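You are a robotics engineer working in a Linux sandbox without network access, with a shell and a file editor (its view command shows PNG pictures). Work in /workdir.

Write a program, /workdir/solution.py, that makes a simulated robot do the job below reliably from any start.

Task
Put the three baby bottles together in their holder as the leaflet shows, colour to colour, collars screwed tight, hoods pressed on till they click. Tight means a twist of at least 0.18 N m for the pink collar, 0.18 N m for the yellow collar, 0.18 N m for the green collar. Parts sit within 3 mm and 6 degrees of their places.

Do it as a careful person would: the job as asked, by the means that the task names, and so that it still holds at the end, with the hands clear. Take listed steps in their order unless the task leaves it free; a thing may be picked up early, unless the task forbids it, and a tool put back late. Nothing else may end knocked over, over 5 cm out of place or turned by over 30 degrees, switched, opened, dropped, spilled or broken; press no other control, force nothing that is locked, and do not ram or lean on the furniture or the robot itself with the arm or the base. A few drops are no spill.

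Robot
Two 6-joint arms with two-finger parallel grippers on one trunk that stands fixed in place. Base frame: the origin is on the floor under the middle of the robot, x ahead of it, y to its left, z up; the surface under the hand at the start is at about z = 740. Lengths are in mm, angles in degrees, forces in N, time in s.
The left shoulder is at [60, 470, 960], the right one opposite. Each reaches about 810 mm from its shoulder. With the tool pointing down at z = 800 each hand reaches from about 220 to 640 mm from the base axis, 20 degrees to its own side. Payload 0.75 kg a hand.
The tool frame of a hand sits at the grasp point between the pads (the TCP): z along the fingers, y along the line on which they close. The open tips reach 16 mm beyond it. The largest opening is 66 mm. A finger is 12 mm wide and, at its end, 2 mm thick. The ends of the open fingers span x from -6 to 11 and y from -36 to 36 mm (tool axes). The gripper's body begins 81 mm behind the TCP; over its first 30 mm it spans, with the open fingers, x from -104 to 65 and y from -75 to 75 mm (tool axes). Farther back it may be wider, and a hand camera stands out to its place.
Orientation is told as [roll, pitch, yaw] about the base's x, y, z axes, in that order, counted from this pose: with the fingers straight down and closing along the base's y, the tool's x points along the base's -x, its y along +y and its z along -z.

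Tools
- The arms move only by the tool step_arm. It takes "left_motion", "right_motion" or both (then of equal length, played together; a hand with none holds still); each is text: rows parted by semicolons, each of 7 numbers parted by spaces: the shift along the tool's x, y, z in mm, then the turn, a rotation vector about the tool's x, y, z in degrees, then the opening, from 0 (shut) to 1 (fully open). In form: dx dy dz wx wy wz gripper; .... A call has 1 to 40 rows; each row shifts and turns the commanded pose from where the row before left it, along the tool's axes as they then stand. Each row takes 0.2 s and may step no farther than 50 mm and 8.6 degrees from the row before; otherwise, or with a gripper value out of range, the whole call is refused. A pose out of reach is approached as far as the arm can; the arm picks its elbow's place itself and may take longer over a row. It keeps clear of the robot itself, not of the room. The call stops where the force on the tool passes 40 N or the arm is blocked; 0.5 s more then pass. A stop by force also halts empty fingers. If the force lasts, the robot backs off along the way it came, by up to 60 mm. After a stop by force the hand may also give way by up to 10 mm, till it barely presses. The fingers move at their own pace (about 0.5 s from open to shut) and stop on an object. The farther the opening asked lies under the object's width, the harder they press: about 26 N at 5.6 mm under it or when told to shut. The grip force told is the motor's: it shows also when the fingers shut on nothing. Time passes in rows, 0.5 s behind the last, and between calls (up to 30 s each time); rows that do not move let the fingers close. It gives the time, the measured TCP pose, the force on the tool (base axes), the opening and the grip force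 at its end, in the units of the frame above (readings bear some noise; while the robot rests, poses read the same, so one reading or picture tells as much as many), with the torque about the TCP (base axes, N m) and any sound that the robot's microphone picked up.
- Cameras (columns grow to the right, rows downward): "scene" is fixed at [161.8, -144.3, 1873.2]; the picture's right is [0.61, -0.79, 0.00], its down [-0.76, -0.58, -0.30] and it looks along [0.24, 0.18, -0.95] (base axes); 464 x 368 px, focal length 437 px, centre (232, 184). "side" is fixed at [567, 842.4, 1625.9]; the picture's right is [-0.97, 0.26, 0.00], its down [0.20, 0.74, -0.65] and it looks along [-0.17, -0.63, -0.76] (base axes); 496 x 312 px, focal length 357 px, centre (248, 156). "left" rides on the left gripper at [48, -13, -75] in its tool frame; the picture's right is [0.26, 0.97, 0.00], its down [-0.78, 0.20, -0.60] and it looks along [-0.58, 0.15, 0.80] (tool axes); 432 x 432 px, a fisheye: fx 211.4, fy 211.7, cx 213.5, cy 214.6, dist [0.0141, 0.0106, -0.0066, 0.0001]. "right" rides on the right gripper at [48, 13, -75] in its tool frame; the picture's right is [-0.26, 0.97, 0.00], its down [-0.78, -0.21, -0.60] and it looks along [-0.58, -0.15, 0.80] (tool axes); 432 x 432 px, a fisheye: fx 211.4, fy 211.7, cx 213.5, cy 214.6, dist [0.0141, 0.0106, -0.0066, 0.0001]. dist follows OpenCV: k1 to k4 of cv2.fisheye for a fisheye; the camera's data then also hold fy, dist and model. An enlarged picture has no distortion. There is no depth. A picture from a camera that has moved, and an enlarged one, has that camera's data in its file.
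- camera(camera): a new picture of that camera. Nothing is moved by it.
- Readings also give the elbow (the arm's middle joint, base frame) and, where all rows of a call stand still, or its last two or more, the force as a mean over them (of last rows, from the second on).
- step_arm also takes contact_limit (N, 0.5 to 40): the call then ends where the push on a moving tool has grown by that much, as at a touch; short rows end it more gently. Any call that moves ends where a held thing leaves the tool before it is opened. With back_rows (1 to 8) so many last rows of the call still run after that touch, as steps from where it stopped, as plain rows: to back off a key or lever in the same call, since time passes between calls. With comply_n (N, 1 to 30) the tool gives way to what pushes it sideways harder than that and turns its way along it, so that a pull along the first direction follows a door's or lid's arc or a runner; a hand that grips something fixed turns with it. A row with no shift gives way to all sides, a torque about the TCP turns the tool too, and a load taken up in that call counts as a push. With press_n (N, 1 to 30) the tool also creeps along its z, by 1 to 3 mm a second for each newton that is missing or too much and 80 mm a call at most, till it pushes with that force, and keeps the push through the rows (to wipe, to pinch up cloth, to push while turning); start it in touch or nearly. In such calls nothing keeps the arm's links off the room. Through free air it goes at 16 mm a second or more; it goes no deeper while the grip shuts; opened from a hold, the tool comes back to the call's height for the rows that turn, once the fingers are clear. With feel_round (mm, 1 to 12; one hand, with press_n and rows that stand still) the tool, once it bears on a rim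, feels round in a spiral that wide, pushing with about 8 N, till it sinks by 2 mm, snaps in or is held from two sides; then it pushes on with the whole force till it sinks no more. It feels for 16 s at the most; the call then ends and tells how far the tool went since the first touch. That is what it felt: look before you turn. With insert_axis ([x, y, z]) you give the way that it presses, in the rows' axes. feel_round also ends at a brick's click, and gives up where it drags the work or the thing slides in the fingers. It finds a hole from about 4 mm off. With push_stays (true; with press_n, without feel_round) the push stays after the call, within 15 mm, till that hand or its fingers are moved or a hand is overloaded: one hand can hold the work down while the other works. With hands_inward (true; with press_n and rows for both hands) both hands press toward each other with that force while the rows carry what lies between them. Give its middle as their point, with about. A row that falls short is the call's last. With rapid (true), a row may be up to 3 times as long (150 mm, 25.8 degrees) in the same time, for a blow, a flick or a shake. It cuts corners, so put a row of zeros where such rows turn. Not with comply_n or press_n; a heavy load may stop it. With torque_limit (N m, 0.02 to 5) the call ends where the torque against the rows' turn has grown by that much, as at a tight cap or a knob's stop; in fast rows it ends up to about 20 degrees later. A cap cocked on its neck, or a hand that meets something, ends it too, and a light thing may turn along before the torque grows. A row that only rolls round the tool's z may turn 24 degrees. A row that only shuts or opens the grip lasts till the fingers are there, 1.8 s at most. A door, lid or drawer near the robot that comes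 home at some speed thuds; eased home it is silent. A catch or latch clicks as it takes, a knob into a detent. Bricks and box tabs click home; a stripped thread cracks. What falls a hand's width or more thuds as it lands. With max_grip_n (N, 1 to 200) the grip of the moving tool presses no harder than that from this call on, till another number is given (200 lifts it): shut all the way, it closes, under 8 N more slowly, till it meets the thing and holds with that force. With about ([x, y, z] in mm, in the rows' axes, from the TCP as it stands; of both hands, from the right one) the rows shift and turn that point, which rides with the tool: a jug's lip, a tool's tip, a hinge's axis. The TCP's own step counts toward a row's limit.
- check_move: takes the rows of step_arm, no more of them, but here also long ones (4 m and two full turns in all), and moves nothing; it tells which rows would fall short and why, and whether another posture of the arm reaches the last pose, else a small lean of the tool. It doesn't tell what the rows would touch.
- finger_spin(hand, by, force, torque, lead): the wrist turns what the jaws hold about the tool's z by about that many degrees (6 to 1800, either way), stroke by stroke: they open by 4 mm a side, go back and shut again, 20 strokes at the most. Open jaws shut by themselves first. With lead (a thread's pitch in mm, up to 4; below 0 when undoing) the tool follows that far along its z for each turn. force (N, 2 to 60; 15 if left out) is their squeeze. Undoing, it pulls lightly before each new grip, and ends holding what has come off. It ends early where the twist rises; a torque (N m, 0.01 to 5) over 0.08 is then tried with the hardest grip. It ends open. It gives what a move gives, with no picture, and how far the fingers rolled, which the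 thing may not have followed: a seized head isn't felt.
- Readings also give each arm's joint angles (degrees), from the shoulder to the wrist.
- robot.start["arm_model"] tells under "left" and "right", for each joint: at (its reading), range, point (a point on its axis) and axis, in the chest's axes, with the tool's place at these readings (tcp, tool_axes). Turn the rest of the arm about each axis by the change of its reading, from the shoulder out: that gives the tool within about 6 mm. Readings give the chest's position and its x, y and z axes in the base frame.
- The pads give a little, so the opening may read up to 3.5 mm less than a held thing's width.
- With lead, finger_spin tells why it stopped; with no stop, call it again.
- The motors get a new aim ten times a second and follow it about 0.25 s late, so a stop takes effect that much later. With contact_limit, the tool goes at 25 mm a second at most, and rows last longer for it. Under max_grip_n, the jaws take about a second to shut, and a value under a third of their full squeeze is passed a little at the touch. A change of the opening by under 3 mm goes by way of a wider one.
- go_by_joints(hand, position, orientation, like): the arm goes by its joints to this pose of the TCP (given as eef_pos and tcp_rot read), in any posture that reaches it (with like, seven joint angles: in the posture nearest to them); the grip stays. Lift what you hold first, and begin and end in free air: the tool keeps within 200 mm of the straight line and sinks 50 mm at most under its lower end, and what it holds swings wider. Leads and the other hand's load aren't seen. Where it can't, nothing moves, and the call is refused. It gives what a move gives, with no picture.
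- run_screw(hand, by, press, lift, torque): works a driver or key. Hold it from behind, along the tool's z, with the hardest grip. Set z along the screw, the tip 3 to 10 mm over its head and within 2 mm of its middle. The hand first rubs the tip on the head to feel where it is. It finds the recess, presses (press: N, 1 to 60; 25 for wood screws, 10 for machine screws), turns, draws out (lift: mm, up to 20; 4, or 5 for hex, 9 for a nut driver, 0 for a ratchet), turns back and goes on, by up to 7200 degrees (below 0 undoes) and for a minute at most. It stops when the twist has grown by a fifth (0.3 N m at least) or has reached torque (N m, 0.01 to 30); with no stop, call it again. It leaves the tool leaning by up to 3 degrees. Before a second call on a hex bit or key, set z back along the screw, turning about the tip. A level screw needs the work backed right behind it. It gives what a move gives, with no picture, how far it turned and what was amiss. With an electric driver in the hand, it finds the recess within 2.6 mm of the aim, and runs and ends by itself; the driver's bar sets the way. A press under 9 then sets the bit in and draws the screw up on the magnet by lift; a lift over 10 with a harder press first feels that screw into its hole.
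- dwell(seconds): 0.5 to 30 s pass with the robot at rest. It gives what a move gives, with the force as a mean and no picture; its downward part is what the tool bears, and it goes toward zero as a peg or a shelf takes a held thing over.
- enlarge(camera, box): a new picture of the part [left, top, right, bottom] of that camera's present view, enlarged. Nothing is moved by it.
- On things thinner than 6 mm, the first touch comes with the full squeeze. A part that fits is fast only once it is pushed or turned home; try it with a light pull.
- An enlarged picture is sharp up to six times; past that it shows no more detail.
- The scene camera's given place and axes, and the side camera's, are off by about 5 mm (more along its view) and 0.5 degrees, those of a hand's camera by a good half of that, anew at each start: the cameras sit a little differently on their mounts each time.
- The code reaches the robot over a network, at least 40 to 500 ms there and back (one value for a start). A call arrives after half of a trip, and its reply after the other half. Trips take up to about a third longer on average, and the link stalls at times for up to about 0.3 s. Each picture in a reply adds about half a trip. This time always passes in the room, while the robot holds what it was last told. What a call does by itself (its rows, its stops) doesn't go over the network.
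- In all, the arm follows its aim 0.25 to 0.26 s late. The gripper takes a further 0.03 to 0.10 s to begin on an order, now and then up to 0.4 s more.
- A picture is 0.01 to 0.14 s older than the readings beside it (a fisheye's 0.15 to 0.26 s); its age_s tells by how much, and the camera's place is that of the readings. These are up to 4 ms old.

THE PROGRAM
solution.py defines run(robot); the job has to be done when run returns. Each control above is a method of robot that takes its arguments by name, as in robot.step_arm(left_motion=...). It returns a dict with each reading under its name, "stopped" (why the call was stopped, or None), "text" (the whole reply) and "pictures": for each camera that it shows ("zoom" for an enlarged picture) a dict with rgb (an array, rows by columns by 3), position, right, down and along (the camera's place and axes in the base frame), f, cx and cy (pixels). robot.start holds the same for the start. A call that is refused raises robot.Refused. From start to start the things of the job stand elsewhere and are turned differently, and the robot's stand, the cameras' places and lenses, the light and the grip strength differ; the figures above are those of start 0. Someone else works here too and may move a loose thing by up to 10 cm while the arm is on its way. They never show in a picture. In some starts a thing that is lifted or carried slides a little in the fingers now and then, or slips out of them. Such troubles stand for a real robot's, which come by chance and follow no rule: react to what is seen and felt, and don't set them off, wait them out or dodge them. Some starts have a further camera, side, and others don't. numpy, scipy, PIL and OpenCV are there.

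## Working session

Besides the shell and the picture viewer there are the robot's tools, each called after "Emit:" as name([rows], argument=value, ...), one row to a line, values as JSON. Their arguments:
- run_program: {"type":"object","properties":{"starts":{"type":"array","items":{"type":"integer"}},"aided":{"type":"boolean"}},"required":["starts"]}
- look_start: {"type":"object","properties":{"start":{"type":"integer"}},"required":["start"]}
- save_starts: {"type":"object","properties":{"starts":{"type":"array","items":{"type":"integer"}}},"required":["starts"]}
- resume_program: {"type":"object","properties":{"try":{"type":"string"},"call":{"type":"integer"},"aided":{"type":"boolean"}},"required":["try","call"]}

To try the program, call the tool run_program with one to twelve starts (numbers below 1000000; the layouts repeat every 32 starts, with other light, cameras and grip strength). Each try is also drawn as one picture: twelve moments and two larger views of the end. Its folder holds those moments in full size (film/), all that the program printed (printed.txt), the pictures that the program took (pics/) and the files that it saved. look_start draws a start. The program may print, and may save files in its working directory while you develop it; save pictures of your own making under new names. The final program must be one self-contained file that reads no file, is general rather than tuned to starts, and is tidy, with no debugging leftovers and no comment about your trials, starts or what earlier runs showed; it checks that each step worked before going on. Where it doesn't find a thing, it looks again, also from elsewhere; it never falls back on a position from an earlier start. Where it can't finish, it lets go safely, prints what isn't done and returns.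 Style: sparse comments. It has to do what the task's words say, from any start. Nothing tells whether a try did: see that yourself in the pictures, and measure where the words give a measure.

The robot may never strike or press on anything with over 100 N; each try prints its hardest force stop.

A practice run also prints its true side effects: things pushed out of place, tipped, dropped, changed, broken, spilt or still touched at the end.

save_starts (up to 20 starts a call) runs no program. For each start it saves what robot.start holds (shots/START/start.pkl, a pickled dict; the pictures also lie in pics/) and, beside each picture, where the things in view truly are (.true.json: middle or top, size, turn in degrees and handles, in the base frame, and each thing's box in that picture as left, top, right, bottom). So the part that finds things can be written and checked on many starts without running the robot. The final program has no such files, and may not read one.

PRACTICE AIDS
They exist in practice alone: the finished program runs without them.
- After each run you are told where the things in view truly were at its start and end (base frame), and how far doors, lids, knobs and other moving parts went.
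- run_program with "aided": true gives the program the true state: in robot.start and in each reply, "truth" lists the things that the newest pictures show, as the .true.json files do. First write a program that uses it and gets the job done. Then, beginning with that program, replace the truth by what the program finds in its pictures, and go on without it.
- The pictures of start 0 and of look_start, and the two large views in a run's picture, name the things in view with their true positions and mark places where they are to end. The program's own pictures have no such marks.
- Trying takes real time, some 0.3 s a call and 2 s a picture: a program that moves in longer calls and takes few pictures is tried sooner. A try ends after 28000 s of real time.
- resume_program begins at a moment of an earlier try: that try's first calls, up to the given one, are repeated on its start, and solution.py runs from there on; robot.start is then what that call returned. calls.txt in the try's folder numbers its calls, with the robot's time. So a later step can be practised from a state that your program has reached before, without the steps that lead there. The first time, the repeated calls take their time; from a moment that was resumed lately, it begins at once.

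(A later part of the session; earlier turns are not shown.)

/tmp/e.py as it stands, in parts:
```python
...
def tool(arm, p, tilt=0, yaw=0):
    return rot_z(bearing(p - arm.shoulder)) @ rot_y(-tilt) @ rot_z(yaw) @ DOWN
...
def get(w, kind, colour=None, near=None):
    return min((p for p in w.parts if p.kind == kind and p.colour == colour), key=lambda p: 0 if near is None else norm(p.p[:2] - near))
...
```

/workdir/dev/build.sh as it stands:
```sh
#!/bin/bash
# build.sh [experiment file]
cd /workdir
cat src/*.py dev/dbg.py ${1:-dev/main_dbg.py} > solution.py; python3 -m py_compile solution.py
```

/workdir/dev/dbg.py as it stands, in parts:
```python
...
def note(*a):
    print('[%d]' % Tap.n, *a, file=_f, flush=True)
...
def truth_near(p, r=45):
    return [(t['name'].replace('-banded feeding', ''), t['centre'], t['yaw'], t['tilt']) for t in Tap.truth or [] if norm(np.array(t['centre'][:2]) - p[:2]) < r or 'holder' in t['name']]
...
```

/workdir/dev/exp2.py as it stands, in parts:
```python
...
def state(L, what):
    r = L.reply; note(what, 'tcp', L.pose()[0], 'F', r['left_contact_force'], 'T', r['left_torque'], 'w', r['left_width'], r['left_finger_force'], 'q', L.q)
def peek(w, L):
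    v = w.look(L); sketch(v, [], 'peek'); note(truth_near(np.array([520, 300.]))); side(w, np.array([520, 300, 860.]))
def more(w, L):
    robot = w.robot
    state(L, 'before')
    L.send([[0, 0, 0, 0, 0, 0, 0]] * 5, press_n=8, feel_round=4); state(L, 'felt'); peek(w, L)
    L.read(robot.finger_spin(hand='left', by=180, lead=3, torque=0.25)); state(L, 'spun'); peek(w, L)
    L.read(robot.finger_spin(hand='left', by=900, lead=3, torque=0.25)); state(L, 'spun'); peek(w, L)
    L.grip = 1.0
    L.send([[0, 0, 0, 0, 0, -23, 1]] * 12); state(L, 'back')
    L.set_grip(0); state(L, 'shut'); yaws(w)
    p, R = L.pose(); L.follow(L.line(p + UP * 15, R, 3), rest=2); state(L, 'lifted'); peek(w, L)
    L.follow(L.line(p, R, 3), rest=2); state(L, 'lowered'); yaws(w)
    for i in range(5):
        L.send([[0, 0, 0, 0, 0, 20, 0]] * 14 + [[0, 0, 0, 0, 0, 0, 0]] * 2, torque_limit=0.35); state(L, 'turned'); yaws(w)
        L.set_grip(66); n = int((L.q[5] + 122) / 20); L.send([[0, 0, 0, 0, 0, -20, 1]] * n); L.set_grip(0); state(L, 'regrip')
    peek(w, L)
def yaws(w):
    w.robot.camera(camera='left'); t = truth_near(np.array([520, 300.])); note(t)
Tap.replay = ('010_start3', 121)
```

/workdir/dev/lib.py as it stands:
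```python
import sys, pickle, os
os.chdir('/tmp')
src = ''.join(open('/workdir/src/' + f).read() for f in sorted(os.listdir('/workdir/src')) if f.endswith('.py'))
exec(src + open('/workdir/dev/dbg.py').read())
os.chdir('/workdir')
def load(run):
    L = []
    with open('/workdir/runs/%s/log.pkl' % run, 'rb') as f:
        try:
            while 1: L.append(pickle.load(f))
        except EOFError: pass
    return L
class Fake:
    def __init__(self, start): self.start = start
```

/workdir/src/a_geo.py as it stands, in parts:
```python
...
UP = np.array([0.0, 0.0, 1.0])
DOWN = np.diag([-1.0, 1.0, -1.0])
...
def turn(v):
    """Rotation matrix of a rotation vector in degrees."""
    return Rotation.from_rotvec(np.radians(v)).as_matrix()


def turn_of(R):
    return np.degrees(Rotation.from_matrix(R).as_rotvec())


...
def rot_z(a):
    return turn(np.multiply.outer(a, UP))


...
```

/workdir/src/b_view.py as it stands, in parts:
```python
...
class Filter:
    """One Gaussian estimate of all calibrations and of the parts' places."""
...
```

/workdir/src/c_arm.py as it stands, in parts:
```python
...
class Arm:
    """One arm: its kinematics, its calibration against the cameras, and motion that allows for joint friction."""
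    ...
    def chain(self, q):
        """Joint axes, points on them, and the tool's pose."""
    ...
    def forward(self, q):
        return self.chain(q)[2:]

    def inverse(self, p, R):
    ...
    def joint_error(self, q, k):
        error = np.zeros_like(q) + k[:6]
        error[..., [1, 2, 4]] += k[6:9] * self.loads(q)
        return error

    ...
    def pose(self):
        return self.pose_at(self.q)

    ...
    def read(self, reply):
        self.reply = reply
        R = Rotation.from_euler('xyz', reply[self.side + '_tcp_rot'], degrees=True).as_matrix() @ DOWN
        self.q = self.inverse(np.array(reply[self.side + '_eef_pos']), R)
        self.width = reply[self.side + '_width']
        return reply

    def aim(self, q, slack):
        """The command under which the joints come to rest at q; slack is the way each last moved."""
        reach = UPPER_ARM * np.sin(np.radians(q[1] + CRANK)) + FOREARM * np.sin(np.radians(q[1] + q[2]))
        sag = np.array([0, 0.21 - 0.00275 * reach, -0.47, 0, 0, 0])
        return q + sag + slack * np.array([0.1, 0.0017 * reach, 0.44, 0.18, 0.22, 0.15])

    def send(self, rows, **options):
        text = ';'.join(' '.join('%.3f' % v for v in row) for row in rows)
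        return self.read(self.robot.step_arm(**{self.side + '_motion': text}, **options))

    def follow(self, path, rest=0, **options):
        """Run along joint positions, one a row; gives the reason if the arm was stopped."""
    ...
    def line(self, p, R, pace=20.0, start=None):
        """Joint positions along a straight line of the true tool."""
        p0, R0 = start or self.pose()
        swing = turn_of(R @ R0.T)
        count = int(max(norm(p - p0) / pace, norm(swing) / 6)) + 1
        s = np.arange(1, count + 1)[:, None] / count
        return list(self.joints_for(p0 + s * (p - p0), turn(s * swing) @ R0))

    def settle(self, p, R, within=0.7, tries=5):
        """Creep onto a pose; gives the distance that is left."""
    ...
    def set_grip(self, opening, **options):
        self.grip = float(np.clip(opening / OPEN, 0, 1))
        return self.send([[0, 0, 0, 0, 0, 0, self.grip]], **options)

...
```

```bash
cd /workdir && cat > dev/plot.py <<'E'
import cv2, numpy as np
def plots(items, cols=4, size=(380, 280), out='/tmp/m.png'):
    ims = []
    for title, curves in items:
        im = np.full((size[1], size[0], 3), 255, np.uint8)
        A = np.vstack([np.c_[x, y] for x, y in curves]); lo, hi = A.min(0), A.max(0); hi = np.maximum(hi, lo + 1e-6)
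        for (x, y), c in zip(curves, [(200, 0, 0), (0, 0, 200), (0, 150, 0), (0, 140, 200), (150, 0, 150), (0, 0, 0)] * 5):
            P = (np.c_[x, y] - lo) / (hi - lo) * [size[0] - 20, -(size[1] - 50)] + [10, size[1] - 10]
            cv2.polylines(im, [np.round(P * 16).astype(np.int32)], False, c, 1, cv2.LINE_AA, 4)
            for u in P: cv2.circle(im, tuple(np.round(u).astype(int)), 2, c, -1)
        cv2.putText(im, title, (4, 14), 0, 0.45, (0, 0, 0), 1); cv2.putText(im, 'x %.2f..%.2f y %.2f..%.2f' % (lo[0], hi[0], lo[1], hi[1]), (4, 30), 0, 0.45, (0, 0, 0), 1)
        cv2.rectangle(im, (0, 0), (size[0] - 1, size[1] - 1), (150, 150, 150)); ims.append(im)
    while len(ims) % cols: ims.append(ims[0] * 0)
    cv2.imwrite(out, np.vstack([np.hstack(ims[i:i + cols]) for i in range(0, len(ims), cols)]))
E
cat > dev/stiff2.py <<'E'
exec(open('/workdir/dev/lib.py').read()); exec(open('dev/plot.py').read())
np.set_printoptions(precision=2, suppress=True, linewidth=200)
def series(L, side):
    arm = Arm(Fake(L[0][2]), side, Filter()); out = []; seg = 0
    for n, k, r in L[1:]:
        arm.read(r)
        if n == 'go_by_joints':
            if k['hand'] == side:
                p = np.array(k['position'], float); R = Rotation.from_euler('xyz', k['orientation'], degrees=True).as_matrix() @ DOWN; seg += 1
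            continue
        for row in k[side + '_motion'].split(';'):
            v = np.array(row.split(), float); p = p + R @ v[:3]; R = R @ turn(v[3:6])
        F, T = np.array(r.get(side + '_mean force', r[side + '_contact_force'])), np.array(r[side + '_torque'])
        out.append(np.r_[arm.q, arm.inverse(p, R), F, T, seg])
    return arm, np.array(out)
items = []
for st, side in ((3, 'left'), (3, 'right'), (6, 'left'), (6, 'right')):
    arm, D = series(load('013_start%d' % st), side)
    for j in range(6):
        items.append(('%d %s q%d: (cmd-q) vs cmd' % (st, side, j + 1), [(d[:, 6 + j] - d[:, 6 + j].mean(), d[:, 6 + j] - d[:, j]) for d in (D[D[:, -1] == 1], D[D[:, -1] == 2])]))
    for s in (1, 2):
        d = D[D[:, -1] == s]; e = d[:, 6:12] - d[:, :6]; q = d[:, :6].mean(0)
        B = rot_z(q[0]); W = np.c_[d[:, 12:15] @ B, d[:, 15:18] @ B]
        A = np.c_[e, np.ones(len(e))]; c = np.linalg.lstsq(A, W, rcond=None)[0]
        if st == 3 and side == 'left':
            print(st, side, q); print(c); print('rms', np.std(A @ c - W, 0))
        axes, pts, tcp, _ = arm.chain(q); J = np.c_[np.cross(axes, (tcp - pts) / 1000), axes]
        tau = -d[:, 12:18] @ J.T; c = np.linalg.lstsq(A, tau, rcond=None)[0]
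        if st == 3 and side == 'left': print('tau'); print(c)
        print(st, side, s, np.diag(c), np.std(A @ c - tau, 0))
plots(items, 6, (300, 230))
E
python3 dev/stiff2.py
```

```text
3 left [-20.25  30.03  74.     0.06  77.68   0.13]
[[ 2.95 -0.62  0.3   0.01 -0.15  0.01]
 [-5.17  0.02  1.82 -0.01  0.05  0.  ]
 [ 9.31  0.05  3.17 -0.01 -0.04  0.  ]
 [ 0.86 -0.33  0.01 -0.1  -0.08  0.04]
 [10.11  0.03  1.87 -0.01 -0.04 -0.  ]
 [-0.3  -0.04 -0.07 -0.05  0.04  0.03]
 [-1.69  0.05  2.91 -0.01  0.04  0.01]]
rms [2.35 0.17 0.64 0.04 0.11 0.02]
tau
[[ 0.29  0.42  1.04  0.12  0.74  0.02]
 [-0.01  0.62 -0.94  0.   -1.09  0.  ]
 [-0.03  1.98  3.48 -0.    1.88  0.  ]
 [ 0.11  0.12  0.31  0.17  0.25  0.04]
 [-0.01  1.39  3.33 -0.    2.05 -0.  ]
 [-0.02 -0.09 -0.15  0.07 -0.1   0.03]
 [-0.03  1.31  0.33  0.   -0.39  0.01]]
3 left 1 [0.29 0.62 3.48 0.17 2.05 0.03] [0.09 0.31 0.72 0.05 0.39 0.02]
3 left [ -8.88   2.5  120.43   0.09  58.34  -0.01]
[[ 2.31 -1.2   0.8  -0.06  0.18 -0.01]
 [-3.66  0.06  3.29 -0.02  0.05  0.  ]
 [ 7.16 -0.11  2.77 -0.02 -0.03  0.  ]
 [ 0.1  -0.51  0.68 -0.07  0.11  0.06]
 [ 5.56  0.01  0.13 -0.02 -0.3  -0.  ]
 [ 0.57  0.58  0.63 -0.08  0.2   0.05]
 [ 0.06 -0.03  2.57 -0.01 -0.    0.  ]]
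rms [1.15 0.2  0.55 0.03 0.12 0.03]
tau
[[ 0.39  0.22  0.85  0.25  0.27 -0.01]
 [-0.02  0.76 -0.57  0.01 -0.8   0.  ]
 [ 0.04  1.39  3.32  0.03  1.45  0.  ]
 [ 0.1   0.11  0.09  0.18 -0.1   0.06]
 [ 0.    0.71  2.35  0.01  1.41 -0.  ]
 [-0.24  0.04  0.16 -0.   -0.09  0.05]
 [ 0.01  0.83  0.66  0.02  0.    0.  ]]
3 left 2 [0.39 0.76 3.32 0.18 1.41 0.05] [0.07 0.14 0.43 0.04 0.19 0.02]
3 right 1 [0.5  0.71 3.54 0.25 2.32 0.03] [0.1  0.34 0.75 0.05 0.38 0.02]
3 right 2 [0.44 0.79 3.75 0.27 1.51 0.04] [0.08 0.15 0.48 0.04 0.2  0.02]
6 left 1 [0.51 0.64 2.24 0.18 2.08 0.05] [0.08 0.33 0.74 0.05 0.38 0.02]
6 left 2 [0.47 0.83 2.77 0.2  1.29 0.05] [0.07 0.12 0.4  0.05 0.16 0.03]
6 right 1 [0.62 0.58 2.91 0.21 2.55 0.05] [0.08 0.27 0.64 0.05 0.35 0.02]
6 right 2 [0.46 0.78 2.97 0.2  1.35 0.04] [0.07 0.15 0.4  0.05 0.17 0.03]
```

View /tmp/m.png

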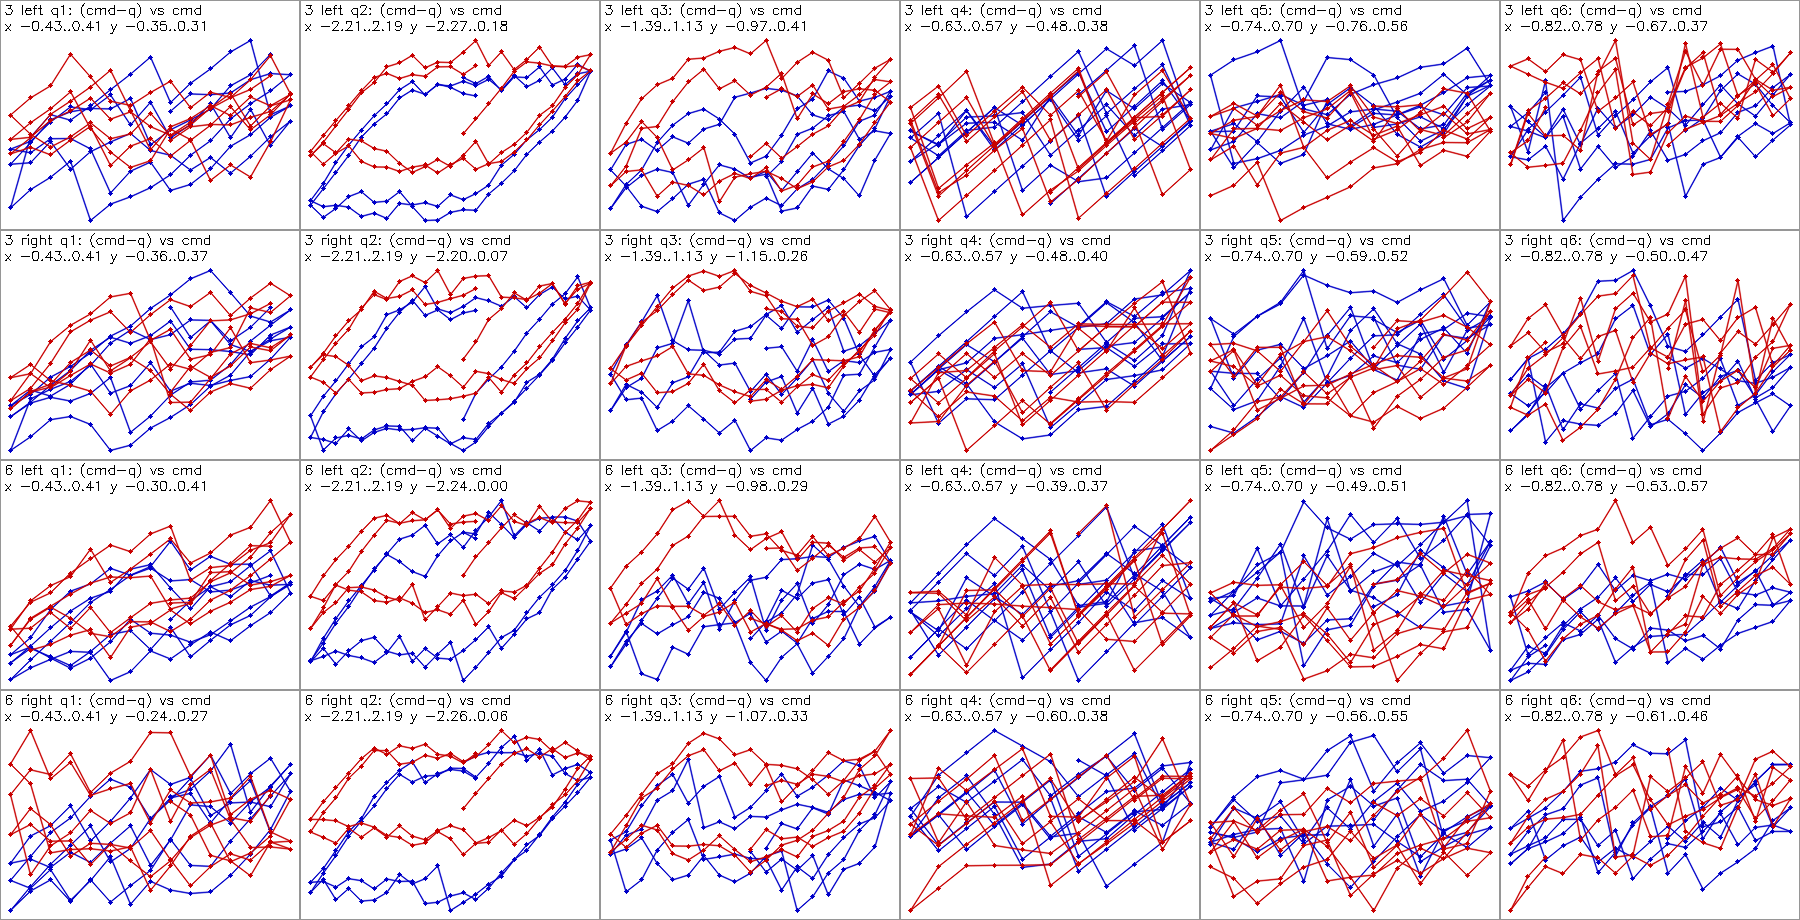

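```bash
cd /workdir && cat > /tmp/a.py <<'E'
s=open('/workdir/dev/stiff2.py').read(); exec(s[:s.index('items = []')])
items=[]
for st, side in ((3, 'left'), (6, 'right')):
    arm, D = series(load('013_start%d' % st), side)
    d=D[D[:,-1]==1]; t=np.arange(len(d))
    for j in range(6):
        items.append(('%d %s q%d cmd, q'%(st,side,j+1), [(t,d[:,6+j]),(t,d[:,j])]))
plots(items,2,(900,210))
E
python3 /tmp/a.py
```

```text
(no output)
```

View /tmp/m.png

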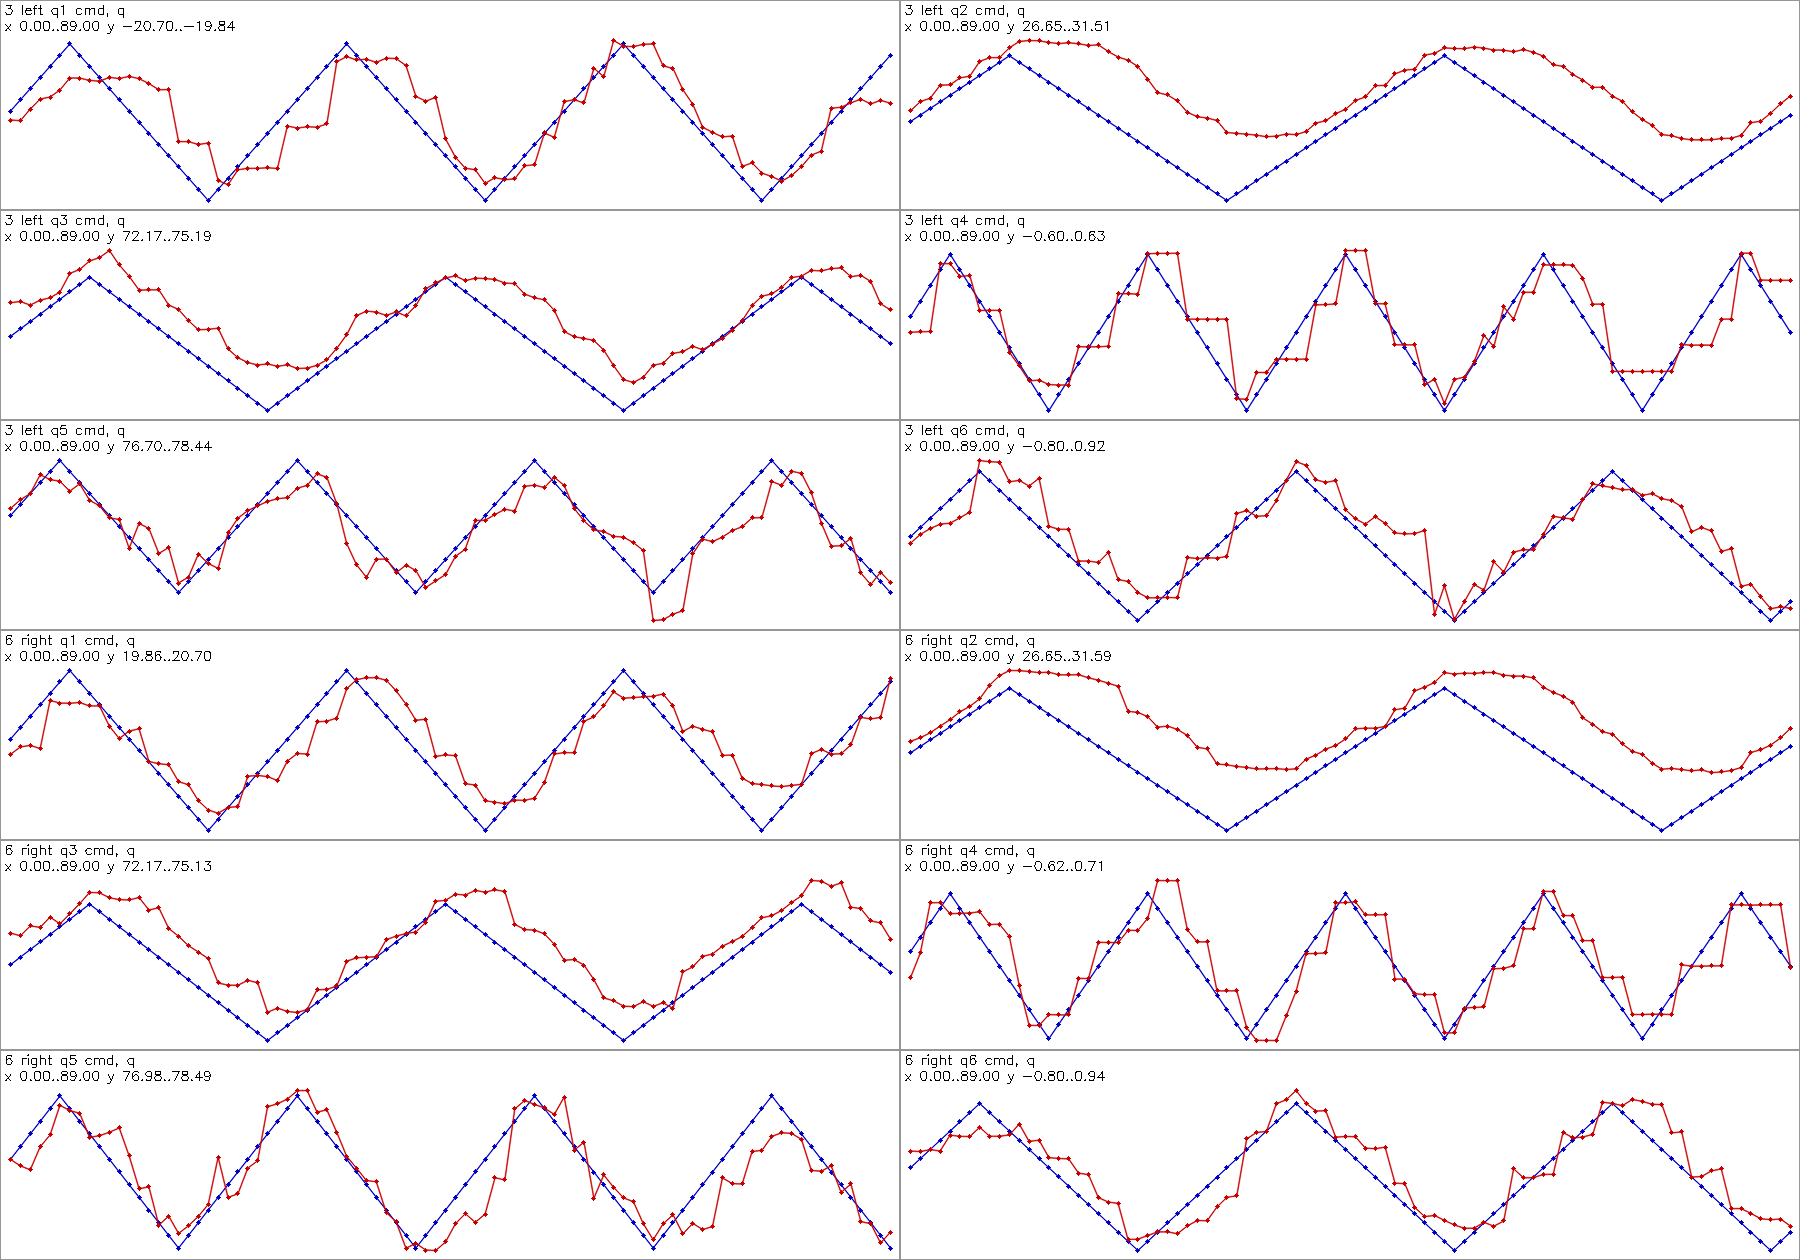

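```bash
cd /workdir && python3 - <<'E'
s=open('/workdir/dev/exp2.py').read()
a=s.index("    p, R = L.pose(); L.follow(L.line(p + UP * 15"); b=s.index("def yaws")
s=s[:a]+'''    K = np.array([0.75, 4.63, 3.96, 1.36, 0.65, 0.18])
    def bend(F):
        axes, pts, tcp, _ = L.chain(L.q + L.joint_error(L.q, w.estimate.x[L.index]))
        return np.cross(axes, (tcp - pts) / 1000) @ (-UP * F) / K
    q0 = L.q.copy(); cmd = [L.aim(L.q, L.slack)]
    def go(qs, **k):
        rows = []
        for q in qs:
            p, R = L.forward(cmd[0]); p1, R1 = L.forward(q); cmd[0] = q
            rows.append([*(R.T @ (p1 - p)), *turn_of(R.T @ R1), 0])
        L.send(rows + [[0, 0, 0, 0, 0, 0, 0]] * 3, **k); note('e', np.round((cmd[0] - L.q) * 100), L.reply.get('left_mean force'))
    sl = np.array([0, 1, 1, 0, 0, 0.]); e6 = np.eye(6)[5]
    go([L.aim(q0, sl) + bend(F) for F in np.linspace(0, 20, 8)]); state(L, 'press'); yaws(w)
    base = cmd[0]
    go([base + e6 * a for a in np.linspace(6, 120, 20)]); state(L, 'roll'); yaws(w)
    for i in range(22):
        go([cmd[0] + e6 * 2.5, cmd[0] + e6 * 5]); state(L, 'roll'); yaws(w)
    peek(w, L)
'''+s[b:]
s=s.replace("t = truth_near(np.array([520, 300.])); note(t)","t = truth_near(np.array([520, 300.])); note([x for x in t if 'yellow' in x[0] or 'holder' in x[0]])")
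open('/workdir/dev/exp2.py','w').write(s)
E
cat dev/exp1.py dev/exp2.py > /tmp/e.py; bash dev/build.sh /tmp/e.py
```

```text
(no output)
```

Emit:
resume_program(try="010_start3", call=121, aided=true)

```text
start 3: the program ran to its end; ended at 310 s after 53 calls; force stops 0; side effects: feed collar yellow is still touched; picture: runs/014_start3/film.png
truly, at the start (base frame, mm): bottle holder middle [520.0, 300.0, 759.0], turned -90.0 degrees; pink-banded feeding bottle middle [440.0, 640.0, 792.0], turned 46.0 degrees; vent tube middle [341.0, 634.0, 774.0], turned -70.0 degrees; teat middle [494.0, -146.0, 759.0], turned 48.0 degrees; yellow-banded feeding bottle middle [467.0, 762.0, 792.0], turned -67.0 degrees; vent tube middle [675.0, 649.0, 774.0], turned -110.0 degrees; teat middle [299.0, 206.0, 759.0], turned 64.0 degrees; green-banded feeding bottle middle [407.0, 508.0, 792.0], turned -76.0 degrees; vent tube middle [408.0, 425.0, 774.0], turned 153.0 degrees; teat middle [479.0, -29.0, 759.0], turned 120.0 degrees; pink collar middle [592.0, -60.0, 752.0], turned 99.0 degrees; pink hood middle [500.0, 89.0, 764.0], turned 1.0 degrees; yellow collar middle [350.0, 303.0, 752.0], turned -15.0 degrees; yellow hood middle [405.0, -1.0, 764.0], turned -13.0 degrees; green collar middle [381.0, 215.0, 752.0], turned 51.0 degrees; green hood middle [632.0, 183.0, 764.0], turned 73.0 degrees
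truly, at the end (base frame, mm): bottle holder middle [520.0, 300.0, 759.0], turned -90.0 degrees; pink-banded feeding bottle middle [440.0, 640.0, 792.0], turned 46.0 degrees; vent tube middle [341.0, 634.0, 774.0], turned -70.0 degrees; teat middle [494.0, -146.0, 759.0], turned 48.0 degrees; yellow-banded feeding bottle middle [518.0, 300.0, 804.0], turned -133.0 degrees; vent tube middle [675.0, 649.0, 774.0], turned -110.0 degrees; teat middle [517.0, 300.0, 883.0], turned 76.0 degrees; green-banded feeding bottle middle [407.0, 508.0, 792.0], turned -76.0 degrees; vent tube middle [517.0, 300.0, 834.0], turned 130.0 degrees; teat middle [479.0, -29.0, 759.0], turned 120.0 degrees; pink collar middle [592.0, -60.0, 752.0], turned 99.0 degrees; pink hood middle [500.0, 89.0, 764.0], turned 1.0 degrees; yellow collar middle [518.0, 300.0, 859.0], turned -83.0 degrees; yellow hood middle [405.0, -1.0, 764.0], turned -13.0 degrees; green collar middle [381.0, 215.0, 752.0], turned 51.0 degrees; green hood middle [632.0, 183.0, 764.0], turned 73.0 degrees
```

```bash
cd /workdir/runs/014_start3 && sed -n '/\[123\] shut/,$p' trace.txt | cut -c1-400 | sed "s/'bottle holder', //; s/yellow //g; s/\.0,/,/g; s/\.0\]/]/g"
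```

```text
[123] shut tcp [520.  298.9 861.7] F [2.4, 0, 0.2] T [0.13, 0.12, -0.01] w 51.3 33.1 q [ -20.9   30.6   83.8    0.4   61.6 -121.4]
[124] [([520, 300, 759], -90, 0), ('bottle', [520, 299, 804], -128, 0), ('collar', [520, 299, 861], 148, 0)]
[125] e [  4. 187. 107. -18.  17.  40.] [8.09, -2.26, 18.12]
[125] press tcp [518.7 299.6 861. ] F [7.7, -2.8, 17.9] T [-0.04, 0.18, 0.03] w 51.3 33.0 q [ -21.    30.5   84.1    0.5   61.6 -121.8]
[126] [([520, 300, 759], -90, 0), ('bottle', [519, 299, 804], -128, 0), ('collar', [519, 299, 861], 148, 0)]
[127] e [ 12. 172. 103. -14.  13.  93.] [6.99, -2.66, 16.24]
[127] roll tcp [517.9 299.  859.5] F [6.2, -3, 16.2] T [-0.17, 0.14, 0.04] w 51.3 32.8 q [-21.1  30.7  84.1   0.5  61.7  -2.3]
[128] [([520, 300, 759], -90, 0), ('bottle', [518, 299, 804], -128, 1), ('collar', [517, 299, 860], 28, 1)]
[129] e [ 11. 177.  91. -11.  24.  71.] [7.93, -2.91, 16.36]
[129] roll tcp [517.6 299.1 859.4] F [7.7, -3.3, 16.7] T [-0.06, 0.14, 0.06] w 51.3 33.1 q [-21.1  30.6  84.2   0.5  61.5   2.9]
[130] [([520, 300, 759], -90, 0), ('bottle', [518, 299, 804], -129, 1), ('collar', [517, 299, 860], 23, 1)]
[131] e [ 10. 181.  84. -10.  33.  81.] [8.41, -3.34, 17.29]
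[131] roll tcp [517.6 299.1 859.4] F [9.1, -3.6, 17.7] T [0.01, 0.21, 0.02] w 51.3 32.8 q [-21.1  30.6  84.3   0.4  61.5   7.8]
[132] [([520, 300, 759], -90, 0), ('bottle', [518, 299, 804], -129, 1), ('collar', [517, 299, 860], 18, 1)]
[133] e [ 13. 184.  78. -18.  38.  58.] [4.17, -1.61, 15.76]
[133] roll tcp [517.5 299.2 859.3] F [3.6, -1.6, 16.4] T [-0.08, 0.02, 0.01] w 51.3 32.5 q [-21.1  30.5  84.4   0.5  61.4  13. ]
[134] [([520, 300, 759], -90, 0), ('bottle', [518, 299, 804], -129, 1), ('collar', [517, 299, 860], 12, 1)]
[135] e [ 10. 179.  86. -10.  24.  63.] [4.01, -1.33, 15.3]
[135] roll tcp [517.4 299.2 859.3] F [4.3, -0.9, 16.4] T [-0.11, 0.02, 0.04] w 51.3 32.3 q [-21.1  30.6  84.3   0.4  61.5  18. ]
[136] [([520, 300, 759], -90, 0), ('bottle', [518, 299, 804], -129, 1), ('collar', [517, 300, 860], 8, 1)]
[137] e [ 11. 181.  81. -12.  33.  85.] [4.47, -1.73, 16.1]
[137] roll tcp [517.4 299.2 859.2] F [4.4, -1.4, 16.5] T [-0.04, 0.15, 0.04] w 51.3 32.6 q [-21.1  30.6  84.3   0.5  61.5  22.8]
[138] [([520, 300, 759], -90, 0), ('bottle', [518, 299, 804], -130, 1), ('collar', [517, 300, 860], 3, 1)]
[139] e [ 12. 180.  82. -14.  31.  57.] [4.24, -1.61, 15.34]
[139] roll tcp [517.4 299.2 859.2] F [4.5, -2.1, 14.8] T [-0.02, 0.03, 0.1] w 51.3 32.9 q [-21.1  30.6  84.3   0.5  61.5  28.1]
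[140] [([520, 300, 759], -90, 0), ('bottle', [518, 299, 804], -130, 1), ('collar', [517, 300, 860], -3, 1)]
[141] e [ 10. 179.  82.  -9.  28.  54.] [4.59, -1.16, 15.3]
[141] roll tcp [517.3 299.2 859.1] F [3, -1.3, 16.1] T [0.03, 0.01, 0.01] w 51.3 32.4 q [-21.1  30.6  84.3   0.4  61.5  33.1]
[142] [([520, 300, 759], -90, 0), ('bottle', [518, 299, 804], -130, 1), ('collar', [517, 300, 860], -8, 1)]
[143] e [  8. 179.  83.  -7.  27.  71.] [4.75, -1.7, 14.97]
[143] roll tcp [517.3 299.3 859.1] F [4, -1.5, 15] T [-0.01, 0, 0.07] w 51.3 32.3 q [-21.   30.6  84.3   0.4  61.5  37.9]
[144] [([520, 300, 759], -90, 0), ('bottle', [518, 299, 804], -130, 1), ('collar', [517, 300, 860], -12, 1)]
[145] e [ 13. 178.  81. -19.  29.  70.] [4.33, -1.74, 14.86]
[145] roll tcp [517.4 299.3 859. ] F [3.7, -1.9, 14.9] T [-0.05, 0.01, 0.03] w 51.3 32.8 q [-21.1  30.6  84.3   0.5  61.5  42.9]
[146] [([520, 300, 759], -90, 0), ('bottle', [518, 299, 804], -130, 1), ('collar', [517, 300, 860], -17, 1)]
[147] e [ 11. 182.  72. -16.  38.  88.] [4.71, -1.62, 15.12]
[147] roll tcp [517.2 299.4 858.9] F [4.7, -0.8, 14.3] T [-0.02, 0.01, 0.06] w 51.3 32.6 q [-21.1  30.6  84.4   0.5  61.4  47.8]
[148] [([520, 300, 759], -90, 0), ('bottle', [518, 300, 804], -131, 1), ('collar', [517, 300, 860], -22, 1)]
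[149] e [ 11. 178.  81. -15.  27.  96.] [4.63, -1.67, 14.87]
[149] roll tcp [517.2 299.4 858.9] F [5.6, -1.1, 14.8] T [-0.01, 0, 0.04] w 51.3 32.9 q [-21.1  30.6  84.3   0.5  61.5  52.7]
[150] [([520, 300, 759], -90, 0), ('bottle', [518, 300, 804], -131, 1), ('collar', [517, 300, 860], -27, 1)]
[151] e [ 11. 180.  75. -18.  35.  56.] [4.91, -1.31, 14.77]
[151] roll tcp [517.2 299.5 858.8] F [4.8, -2.2, 14.6] T [-0.02, 0.04, 0.06] w 51.3 32.6 q [-21.1  30.6  84.4   0.5  61.4  58.1]
[152] [([520, 300, 759], -90, 0), ('bottle', [518, 300, 804], -131, 1), ('collar', [517, 300, 859], -33, 1)]
[153] e [ 11. 178.  77. -19.  31.  87.] [3.97, -0.92, 13.42]
[153] roll tcp [517.2 299.5 858.8] F [3.5, -0.5, 14.5] T [-0.04, -0.17, 0.07] w 51.3 32.1 q [-21.1  30.6  84.4   0.5  61.5  62.8]
[154] [([520, 300, 759], -90, 0), ('bottle', [518, 300, 804], -131, 1), ('collar', [517, 300, 859], -37, 1)]
[155] e [ 11. 177.  75. -18.  36.  65.] [8.46, -3.41, 15.58]
[155] roll tcp [517.2 299.5 858.6] F [9.2, -3.6, 16.4] T [0.03, 0.12, 0.06] w 51.3 32.2 q [-21.1  30.6  84.4   0.5  61.4  68. ]
[156] [([520, 300, 759], -90, 0), ('bottle', [518, 300, 804], -131, 1), ('collar', [517, 300, 859], -43, 1)]
[157] e [ 11. 180.  70. -21.  41.  95.] [4.85, -1.89, 14.77]
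[157] roll tcp [517.2 299.6 858.6] F [4.8, -2, 16.2] T [0.03, -0.01, 0.05] w 51.3 32.7 q [-21.1  30.6  84.4   0.5  61.4  72.7]
[158] [([520, 300, 759], -90, 0), ('bottle', [518, 300, 804], -131, 1), ('collar', [517, 300, 859], -47, 1)]
[159] e [  9. 177.  73. -15.  38.  50.] [4.77, -1.82, 13.36]
[159] roll tcp [517.2 299.6 858.5] F [5.2, -2.3, 14] T [-0.05, -0.12, 0.1] w 51.3 32.5 q [-21.   30.6  84.4   0.5  61.4  78.1]
[160] [([520, 300, 759], -90, 0), ('bottle', [518, 300, 804], -131, 1), ('collar', [517, 300, 859], -53, 1)]
[161] e [  9. 177.  74. -15.  36.  79.] [4.7, -1.44, 12.9]
[161] roll tcp [517.2 299.6 858.5] F [3.9, -1.6, 13.4] T [0, -0.11, 0.05] w 51.3 32.8 q [-21.   30.6  84.4   0.5  61.4  82.8]
[162] [([520, 300, 759], -90, 0), ('bottle', [518, 300, 804], -132, 1), ('collar', [517, 300, 859], -57, 1)]
[163] e [  8. 177.  68. -13.  43.  77.] [1.07, -0.43, 13.7]
[163] roll tcp [517.1 299.6 858.3] F [0.9, -0.2, 13.5] T [-0.17, -0.19, 0.07] w 51.3 32.8 q [-21.   30.6  84.5   0.5  61.4  87.9]
[164] [([520, 300, 759], -90, 0), ('bottle', [518, 300, 804], -132, 1), ('collar', [517, 300, 859], -62, 1)]
[165] e [ 12. 172.  77. -25.  34.  95.] [0.47, -0.24, 13.35]
[165] roll tcp [517.3 299.6 858.2] F [0, -0.8, 14.6] T [-0.06, -0.21, 0.02] w 51.3 32.9 q [-21.1  30.7  84.4   0.6  61.4  92.7]
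[166] [([520, 300, 759], -90, 0), ('bottle', [518, 300, 804], -132, 1), ('collar', [518, 300, 859], -67, 1)]
[167] e [ 12. 169.  79. -24.  32.  83.] [4.51, -1.71, 13.53]
[167] roll tcp [517.2 299.6 858.1] F [3.6, -1.7, 13.6] T [-0.07, -0.08, 0.11] w 51.3 33.0 q [-21.1  30.7  84.3   0.6  61.5  97.8]
[168] [([520, 300, 759], -90, 0), ('bottle', [518, 300, 804], -132, 1), ('collar', [518, 300, 859], -72, 1)]
[169] e [ 12. 169.  79. -26.  32.  94.] [4.61, -1.48, 13.06]
[169] roll tcp [517.3 299.6 858.1] F [5.3, -1, 12.7] T [-0.1, -0.11, 0.07] w 51.3 33.3 q [-21.1  30.7  84.3   0.6  61.5 102.7]
[170] [([520, 300, 759], -90, 0), ('bottle', [518, 300, 804], -132, 1), ('collar', [518, 300, 859], -77, 1)]
[171] e [ 12. 168.  77. -25.  39.  72.] [0.88, -0.41, 13.49]
[171] roll tcp [517.3 299.6 857.9] F [0.4, -0.1, 13.7] T [-0.21, -0.24, 0.02] w 51.3 32.8 q [-21.1  30.7  84.4   0.6  61.4 107.9]
[172] [([520, 300, 759], -90, 0), ('bottle', [518, 300, 804], -133, 1), ('collar', [518, 300, 859], -83, 1)]
[173] [([520, 300, 759], -90, 0), ('bottle', [518, 300, 804], -133, 1), ('teat', [517, 300, 883], 76, 1), ('vent tube', [517, 300, 834], 130, 1), ('collar', [518, 300, 859], -83, 0)]
```

```bash
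cd /workdir && python3 - <<'E'
s=open('/workdir/dev/exp2.py').read()
b=s.index("def yaws")
s=s[:b]+'''    def stroke(F, a0, n, step, **k):
        L.slack = sl.copy(); q0 = L.q.copy()
        go([L.aim(q0, sl) + bend(f) for f in np.linspace(0, 0, 1)])
        L.set_grip(66); cmd[0] = L.aim(L.q, sl)
        p, R = L.pose(); Rn = tool(L, p) @ rot_z(a0); goal = np.r_[520.5, 299.5, 0] + UP * (zc[0]) - Rn @ [0.8, 0, 0]
        m = int(abs(L.q[5] - a0) / 20) + 1; L.send([[0, 0, 0, 0, 0, (a0 - L.q[5]) / m, 1]] * m); L.settle(goal, Rn, 0.8); L.set_grip(0); state(L, 'regrip')
        q0 = L.q.copy(); cmd[0] = L.aim(L.q, L.slack)
        go([L.aim(q0, sl) + bend(f) for f in np.linspace(0, F, 5)]); base = cmd[0]
        go([base + e6 * a for a in step * np.arange(1, n + 1)], **k); state(L, 'roll'); yaws(w)
        if L.reply['stopped']: cmd[0] = L.q.copy()
        return L.reply['stopped']
    zc = [861]
    for i in range(5):
        if stroke(16, -140, 35, 8, torque_limit=0.15): break
        zc[0] -= 2
    peek(w, L)
'''+s[b:]
s=s.replace("('010_start3', 121)","('014_start3', 174)")
open('/workdir/dev/exp2.py','w').write(s)
E
tail -1 runs/014_start3/calls.txt; cat dev/exp1.py dev/exp2.py > /tmp/e.py; bash dev/build.sh /tmp/e.py
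```

```text
174 309.9 s enlarge
```

Emit:
resume_program(try="014_start3", call=174, aided=true)

```text
start 3: the program ran to its end; ended at 349 s after 21 calls; force stops 0; side effects: feed collar yellow is still touched; picture: runs/015_start3/film.png
truly, at the start (base frame, mm): bottle holder middle [520.0, 300.0, 759.0], turned -90.0 degrees; pink-banded feeding bottle middle [440.0, 640.0, 792.0], turned 46.0 degrees; vent tube middle [341.0, 634.0, 774.0], turned -70.0 degrees; teat middle [494.0, -146.0, 759.0], turned 48.0 degrees; yellow-banded feeding bottle middle [467.0, 762.0, 792.0], turned -67.0 degrees; vent tube middle [675.0, 649.0, 774.0], turned -110.0 degrees; teat middle [299.0, 206.0, 759.0], turned 64.0 degrees; green-banded feeding bottle middle [407.0, 508.0, 792.0], turned -76.0 degrees; vent tube middle [408.0, 425.0, 774.0], turned 153.0 degrees; teat middle [479.0, -29.0, 759.0], turned 120.0 degrees; pink collar middle [592.0, -60.0, 752.0], turned 99.0 degrees; pink hood middle [500.0, 89.0, 764.0], turned 1.0 degrees; yellow collar middle [350.0, 303.0, 752.0], turned -15.0 degrees; yellow hood middle [405.0, -1.0, 764.0], turned -13.0 degrees; green collar middle [381.0, 215.0, 752.0], turned 51.0 degrees; green hood middle [632.0, 183.0, 764.0], turned 73.0 degrees
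truly, at the end (base frame, mm): bottle holder middle [519.0, 300.0, 759.0], turned -90.0 degrees; pink-banded feeding bottle middle [440.0, 640.0, 792.0], turned 46.0 degrees; vent tube middle [341.0, 634.0, 774.0], turned -70.0 degrees; teat middle [494.0, -146.0, 759.0], turned 48.0 degrees; yellow-banded feeding bottle middle [519.0, 301.0, 804.0], turned 54.0 degrees; vent tube middle [675.0, 649.0, 774.0], turned -110.0 degrees; teat middle [519.0, 300.0, 883.0], turned -102.0 degrees; green-banded feeding bottle middle [407.0, 508.0, 792.0], turned -76.0 degrees; vent tube middle [519.0, 300.0, 834.0], turned -45.0 degrees; teat middle [479.0, -29.0, 759.0], turned 120.0 degrees; pink collar middle [592.0, -60.0, 752.0], turned 99.0 degrees; pink hood middle [500.0, 89.0, 764.0], turned 1.0 degrees; yellow collar middle [520.0, 301.0, 858.0], turned -16.0 degrees; yellow hood middle [405.0, -1.0, 764.0], turned -13.0 degrees; green collar middle [381.0, 215.0, 752.0], turned 51.0 degrees; green hood middle [632.0, 183.0, 764.0], turned 73.0 degrees
```

```bash
cd /workdir/runs/015_start3 && sed -n '/\[175\]/,$p' trace.txt | cut -c1-400 | sed "s/'bottle holder', //; s/yellow //g; s/\.0,/,/g; s/\.0\]/]/g"
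```

```text
[175] e [ -0. -40.  29.  -6. -40.  -7.] [3.45, -1.6, 0.81]
[179] settled 2 [ 0.6 -0.   0.5] [-0.2 -0.1  0. ]
[180] regrip tcp [520.2 300.4 860.4] F [-2.1, 0.7, 2] T [-0.06, -0.16, 0.02] w 52.0 32.5 q [ -20.5   31.4   82.6   -0.3   63.2 -140.4]
[181] e [  7. 134.  96.  -8.  22. -10.] [5.86, -2.11, 19.81]
[182] e [ -5. 111.  57.  10.  51.  54.] [0.69, -0.7, 13.85]
[182] roll tcp [518.8 301.  855.9] F [-0.8, -0.9, 14.5] T [0, -0.24, 0.1] w 51.2 30.9 q [-20.5  31.6  83.1  -0.4  62.7 139.1]
[183] [([519, 300, 759], -90, 0), ('bottle', [518, 300, 804], 73, 1), ('collar', [518, 301, 858], 4, 1)]
[184] e [  1. -23.  -7.  -7.   5.  -6.] [5.91, -2.48, 7.06]
[189] settled 3 [ 0.3 -0.2  0.5] [-0.   0.1 -0.2]
[190] regrip tcp [521.1 299.2 859.7] F [-3.7, 1.8, 0] T [-0.05, -0.02, -0.01] w 52.4 33.1 q [ -20.7   31.6   82.4   -0.1   63.1 -140.6]
[191] e [ -3. 134.  94.  15.  35. -30.] [4.97, -1.93, 21.71]
[192]   >> step_arm stopped in row 4 (left hand): the torque grew by the amount asked; the commanded pose is now the measured one
[192] e [    1.   147.    88.    20.    -8. 26002.] None
[192] roll tcp [519.6 299.  859.5] F [-5, 1.1, 0.1] T [-0.18, -0.19, 0.02] w 52.4 32.8 q [ -20.7   31.5   82.6   -0.3   63.2 -120.6]
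[193] [([519, 300, 759], -90, 0), ('bottle', [519, 301, 804], 54, 0), ('collar', [519, 301, 857], -16, 0)]
[194] [([519, 300, 759], -90, 0), ('bottle', [519, 301, 804], 54, 0), ('teat', [519, 300, 883], -102, 0), ('vent tube', [519, 300, 834], -45, 0), ('collar', [520, 301, 857], -16, 0)]
```

```bash
cd /workdir && python3 - <<'E'
s=open('/workdir/dev/exp2.py').read()
b=s.index("def yaws")
s=s[:b]+'''    def regrip(a0):
        L.set_grip(66)
        p, R = L.pose(); Rn = tool(L, p) @ rot_z(a0); goal = np.r_[519.5, 300.3, 858.5] - Rn @ [0.8, 0, 0]
        m = int(abs(L.q[5] - a0) / 20) + 1; L.send([[0, 0, 0, 0, 0, (a0 - L.q[5]) / m, 1]] * m); L.settle(goal, Rn, 0.8); L.set_grip(0); state(L, 'regrip')
    for F in (15, 20, 25, 30):
        regrip(-60)
        for limit in (0.12, 0.16, 0.2, 0.24, 0.28, 0.32, 0.36):
            q0 = L.q.copy(); cmd[0] = L.aim(L.q, L.slack) if not L.reply['stopped'] else L.q.copy()
            go([L.aim(q0, sl) + bend(f) for f in np.linspace(0, F, 5)]); base = cmd[0]
            go([base + e6 * a for a in 1.5 * np.arange(1, 13)], torque_limit=limit); state(L, 'F %d limit %.2f turned %.1f' % (F, limit, L.q[5] - q0[5])); st = L.reply['stopped']; yaws(w)
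            if not st:
                go([L.aim(L.q, sl) + bend(f) for f in np.linspace(F, 0, 4)]); L.slack = sl.copy()
                break
'''+s[b:]
s=s.replace("('014_start3', 174)","('015_start3', 195)")
open('/workdir/dev/exp2.py','w').write(s)
E
tail -1 runs/015_start3/calls.txt; cat dev/exp1.py dev/exp2.py > /tmp/e.py; bash dev/build.sh /tmp/e.py
```

```text
195 348.8 s enlarge
```

Emit:
resume_program(try="015_start3", call=195, aided=true)

```text
start 3: the program ran to its end; ended at 458 s after 76 calls; force stops 0; side effects: feed bottle yellow is still touched; feed collar yellow is still touched; picture: runs/016_start3/film.png
truly, at the start (base frame, mm): bottle holder middle [520.0, 300.0, 759.0], turned -90.0 degrees; pink-banded feeding bottle middle [440.0, 640.0, 792.0], turned 46.0 degrees; vent tube middle [341.0, 634.0, 774.0], turned -70.0 degrees; teat middle [494.0, -146.0, 759.0], turned 48.0 degrees; yellow-banded feeding bottle middle [467.0, 762.0, 792.0], turned -67.0 degrees; vent tube middle [675.0, 649.0, 774.0], turned -110.0 degrees; teat middle [299.0, 206.0, 759.0], turned 64.0 degrees; green-banded feeding bottle middle [407.0, 508.0, 792.0], turned -76.0 degrees; vent tube middle [408.0, 425.0, 774.0], turned 153.0 degrees; teat middle [479.0, -29.0, 759.0], turned 120.0 degrees; pink collar middle [592.0, -60.0, 752.0], turned 99.0 degrees; pink hood middle [500.0, 89.0, 764.0], turned 1.0 degrees; yellow collar middle [350.0, 303.0, 752.0], turned -15.0 degrees; yellow hood middle [405.0, -1.0, 764.0], turned -13.0 degrees; green collar middle [381.0, 215.0, 752.0], turned 51.0 degrees; green hood middle [632.0, 183.0, 764.0], turned 73.0 degrees
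truly, at the end (base frame, mm): bottle holder middle [519.0, 300.0, 759.0], turned -90.0 degrees; pink-banded feeding bottle middle [440.0, 640.0, 792.0], turned 46.0 degrees; vent tube middle [341.0, 634.0, 774.0], turned -70.0 degrees; teat middle [494.0, -146.0, 759.0], turned 48.0 degrees; yellow-banded feeding bottle middle [518.0, 300.0, 804.0], turned -21.0 degrees; vent tube middle [675.0, 649.0, 774.0], turned -110.0 degrees; teat middle [517.0, 302.0, 884.0], turned -179.0 degrees; green-banded feeding bottle middle [407.0, 508.0, 792.0], turned -76.0 degrees; vent tube middle [517.0, 301.0, 834.0], turned -121.0 degrees; teat middle [479.0, -29.0, 759.0], turned 120.0 degrees; pink collar middle [592.0, -60.0, 752.0], turned 99.0 degrees; pink hood middle [500.0, 89.0, 764.0], turned 1.0 degrees; yellow collar middle [517.0, 301.0, 858.0], turned -93.0 degrees; yellow hood middle [405.0, -1.0, 764.0], turned -13.0 degrees; green collar middle [381.0, 215.0, 752.0], turned 51.0 degrees; green hood middle [632.0, 183.0, 764.0], turned 73.0 degrees
```

```bash
cd /workdir/runs/016_start3 && sed -n '/\[19[6-9]\]/,$p' trace.txt | grep -v '>> step_arm stopped' | cut -c1-400 | sed "s/'bottle holder', //; s/yellow //g; s/\.0,/,/g; s/\.0\]/]/g; s/ q \[.*//"
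```

```text
(no output)
```

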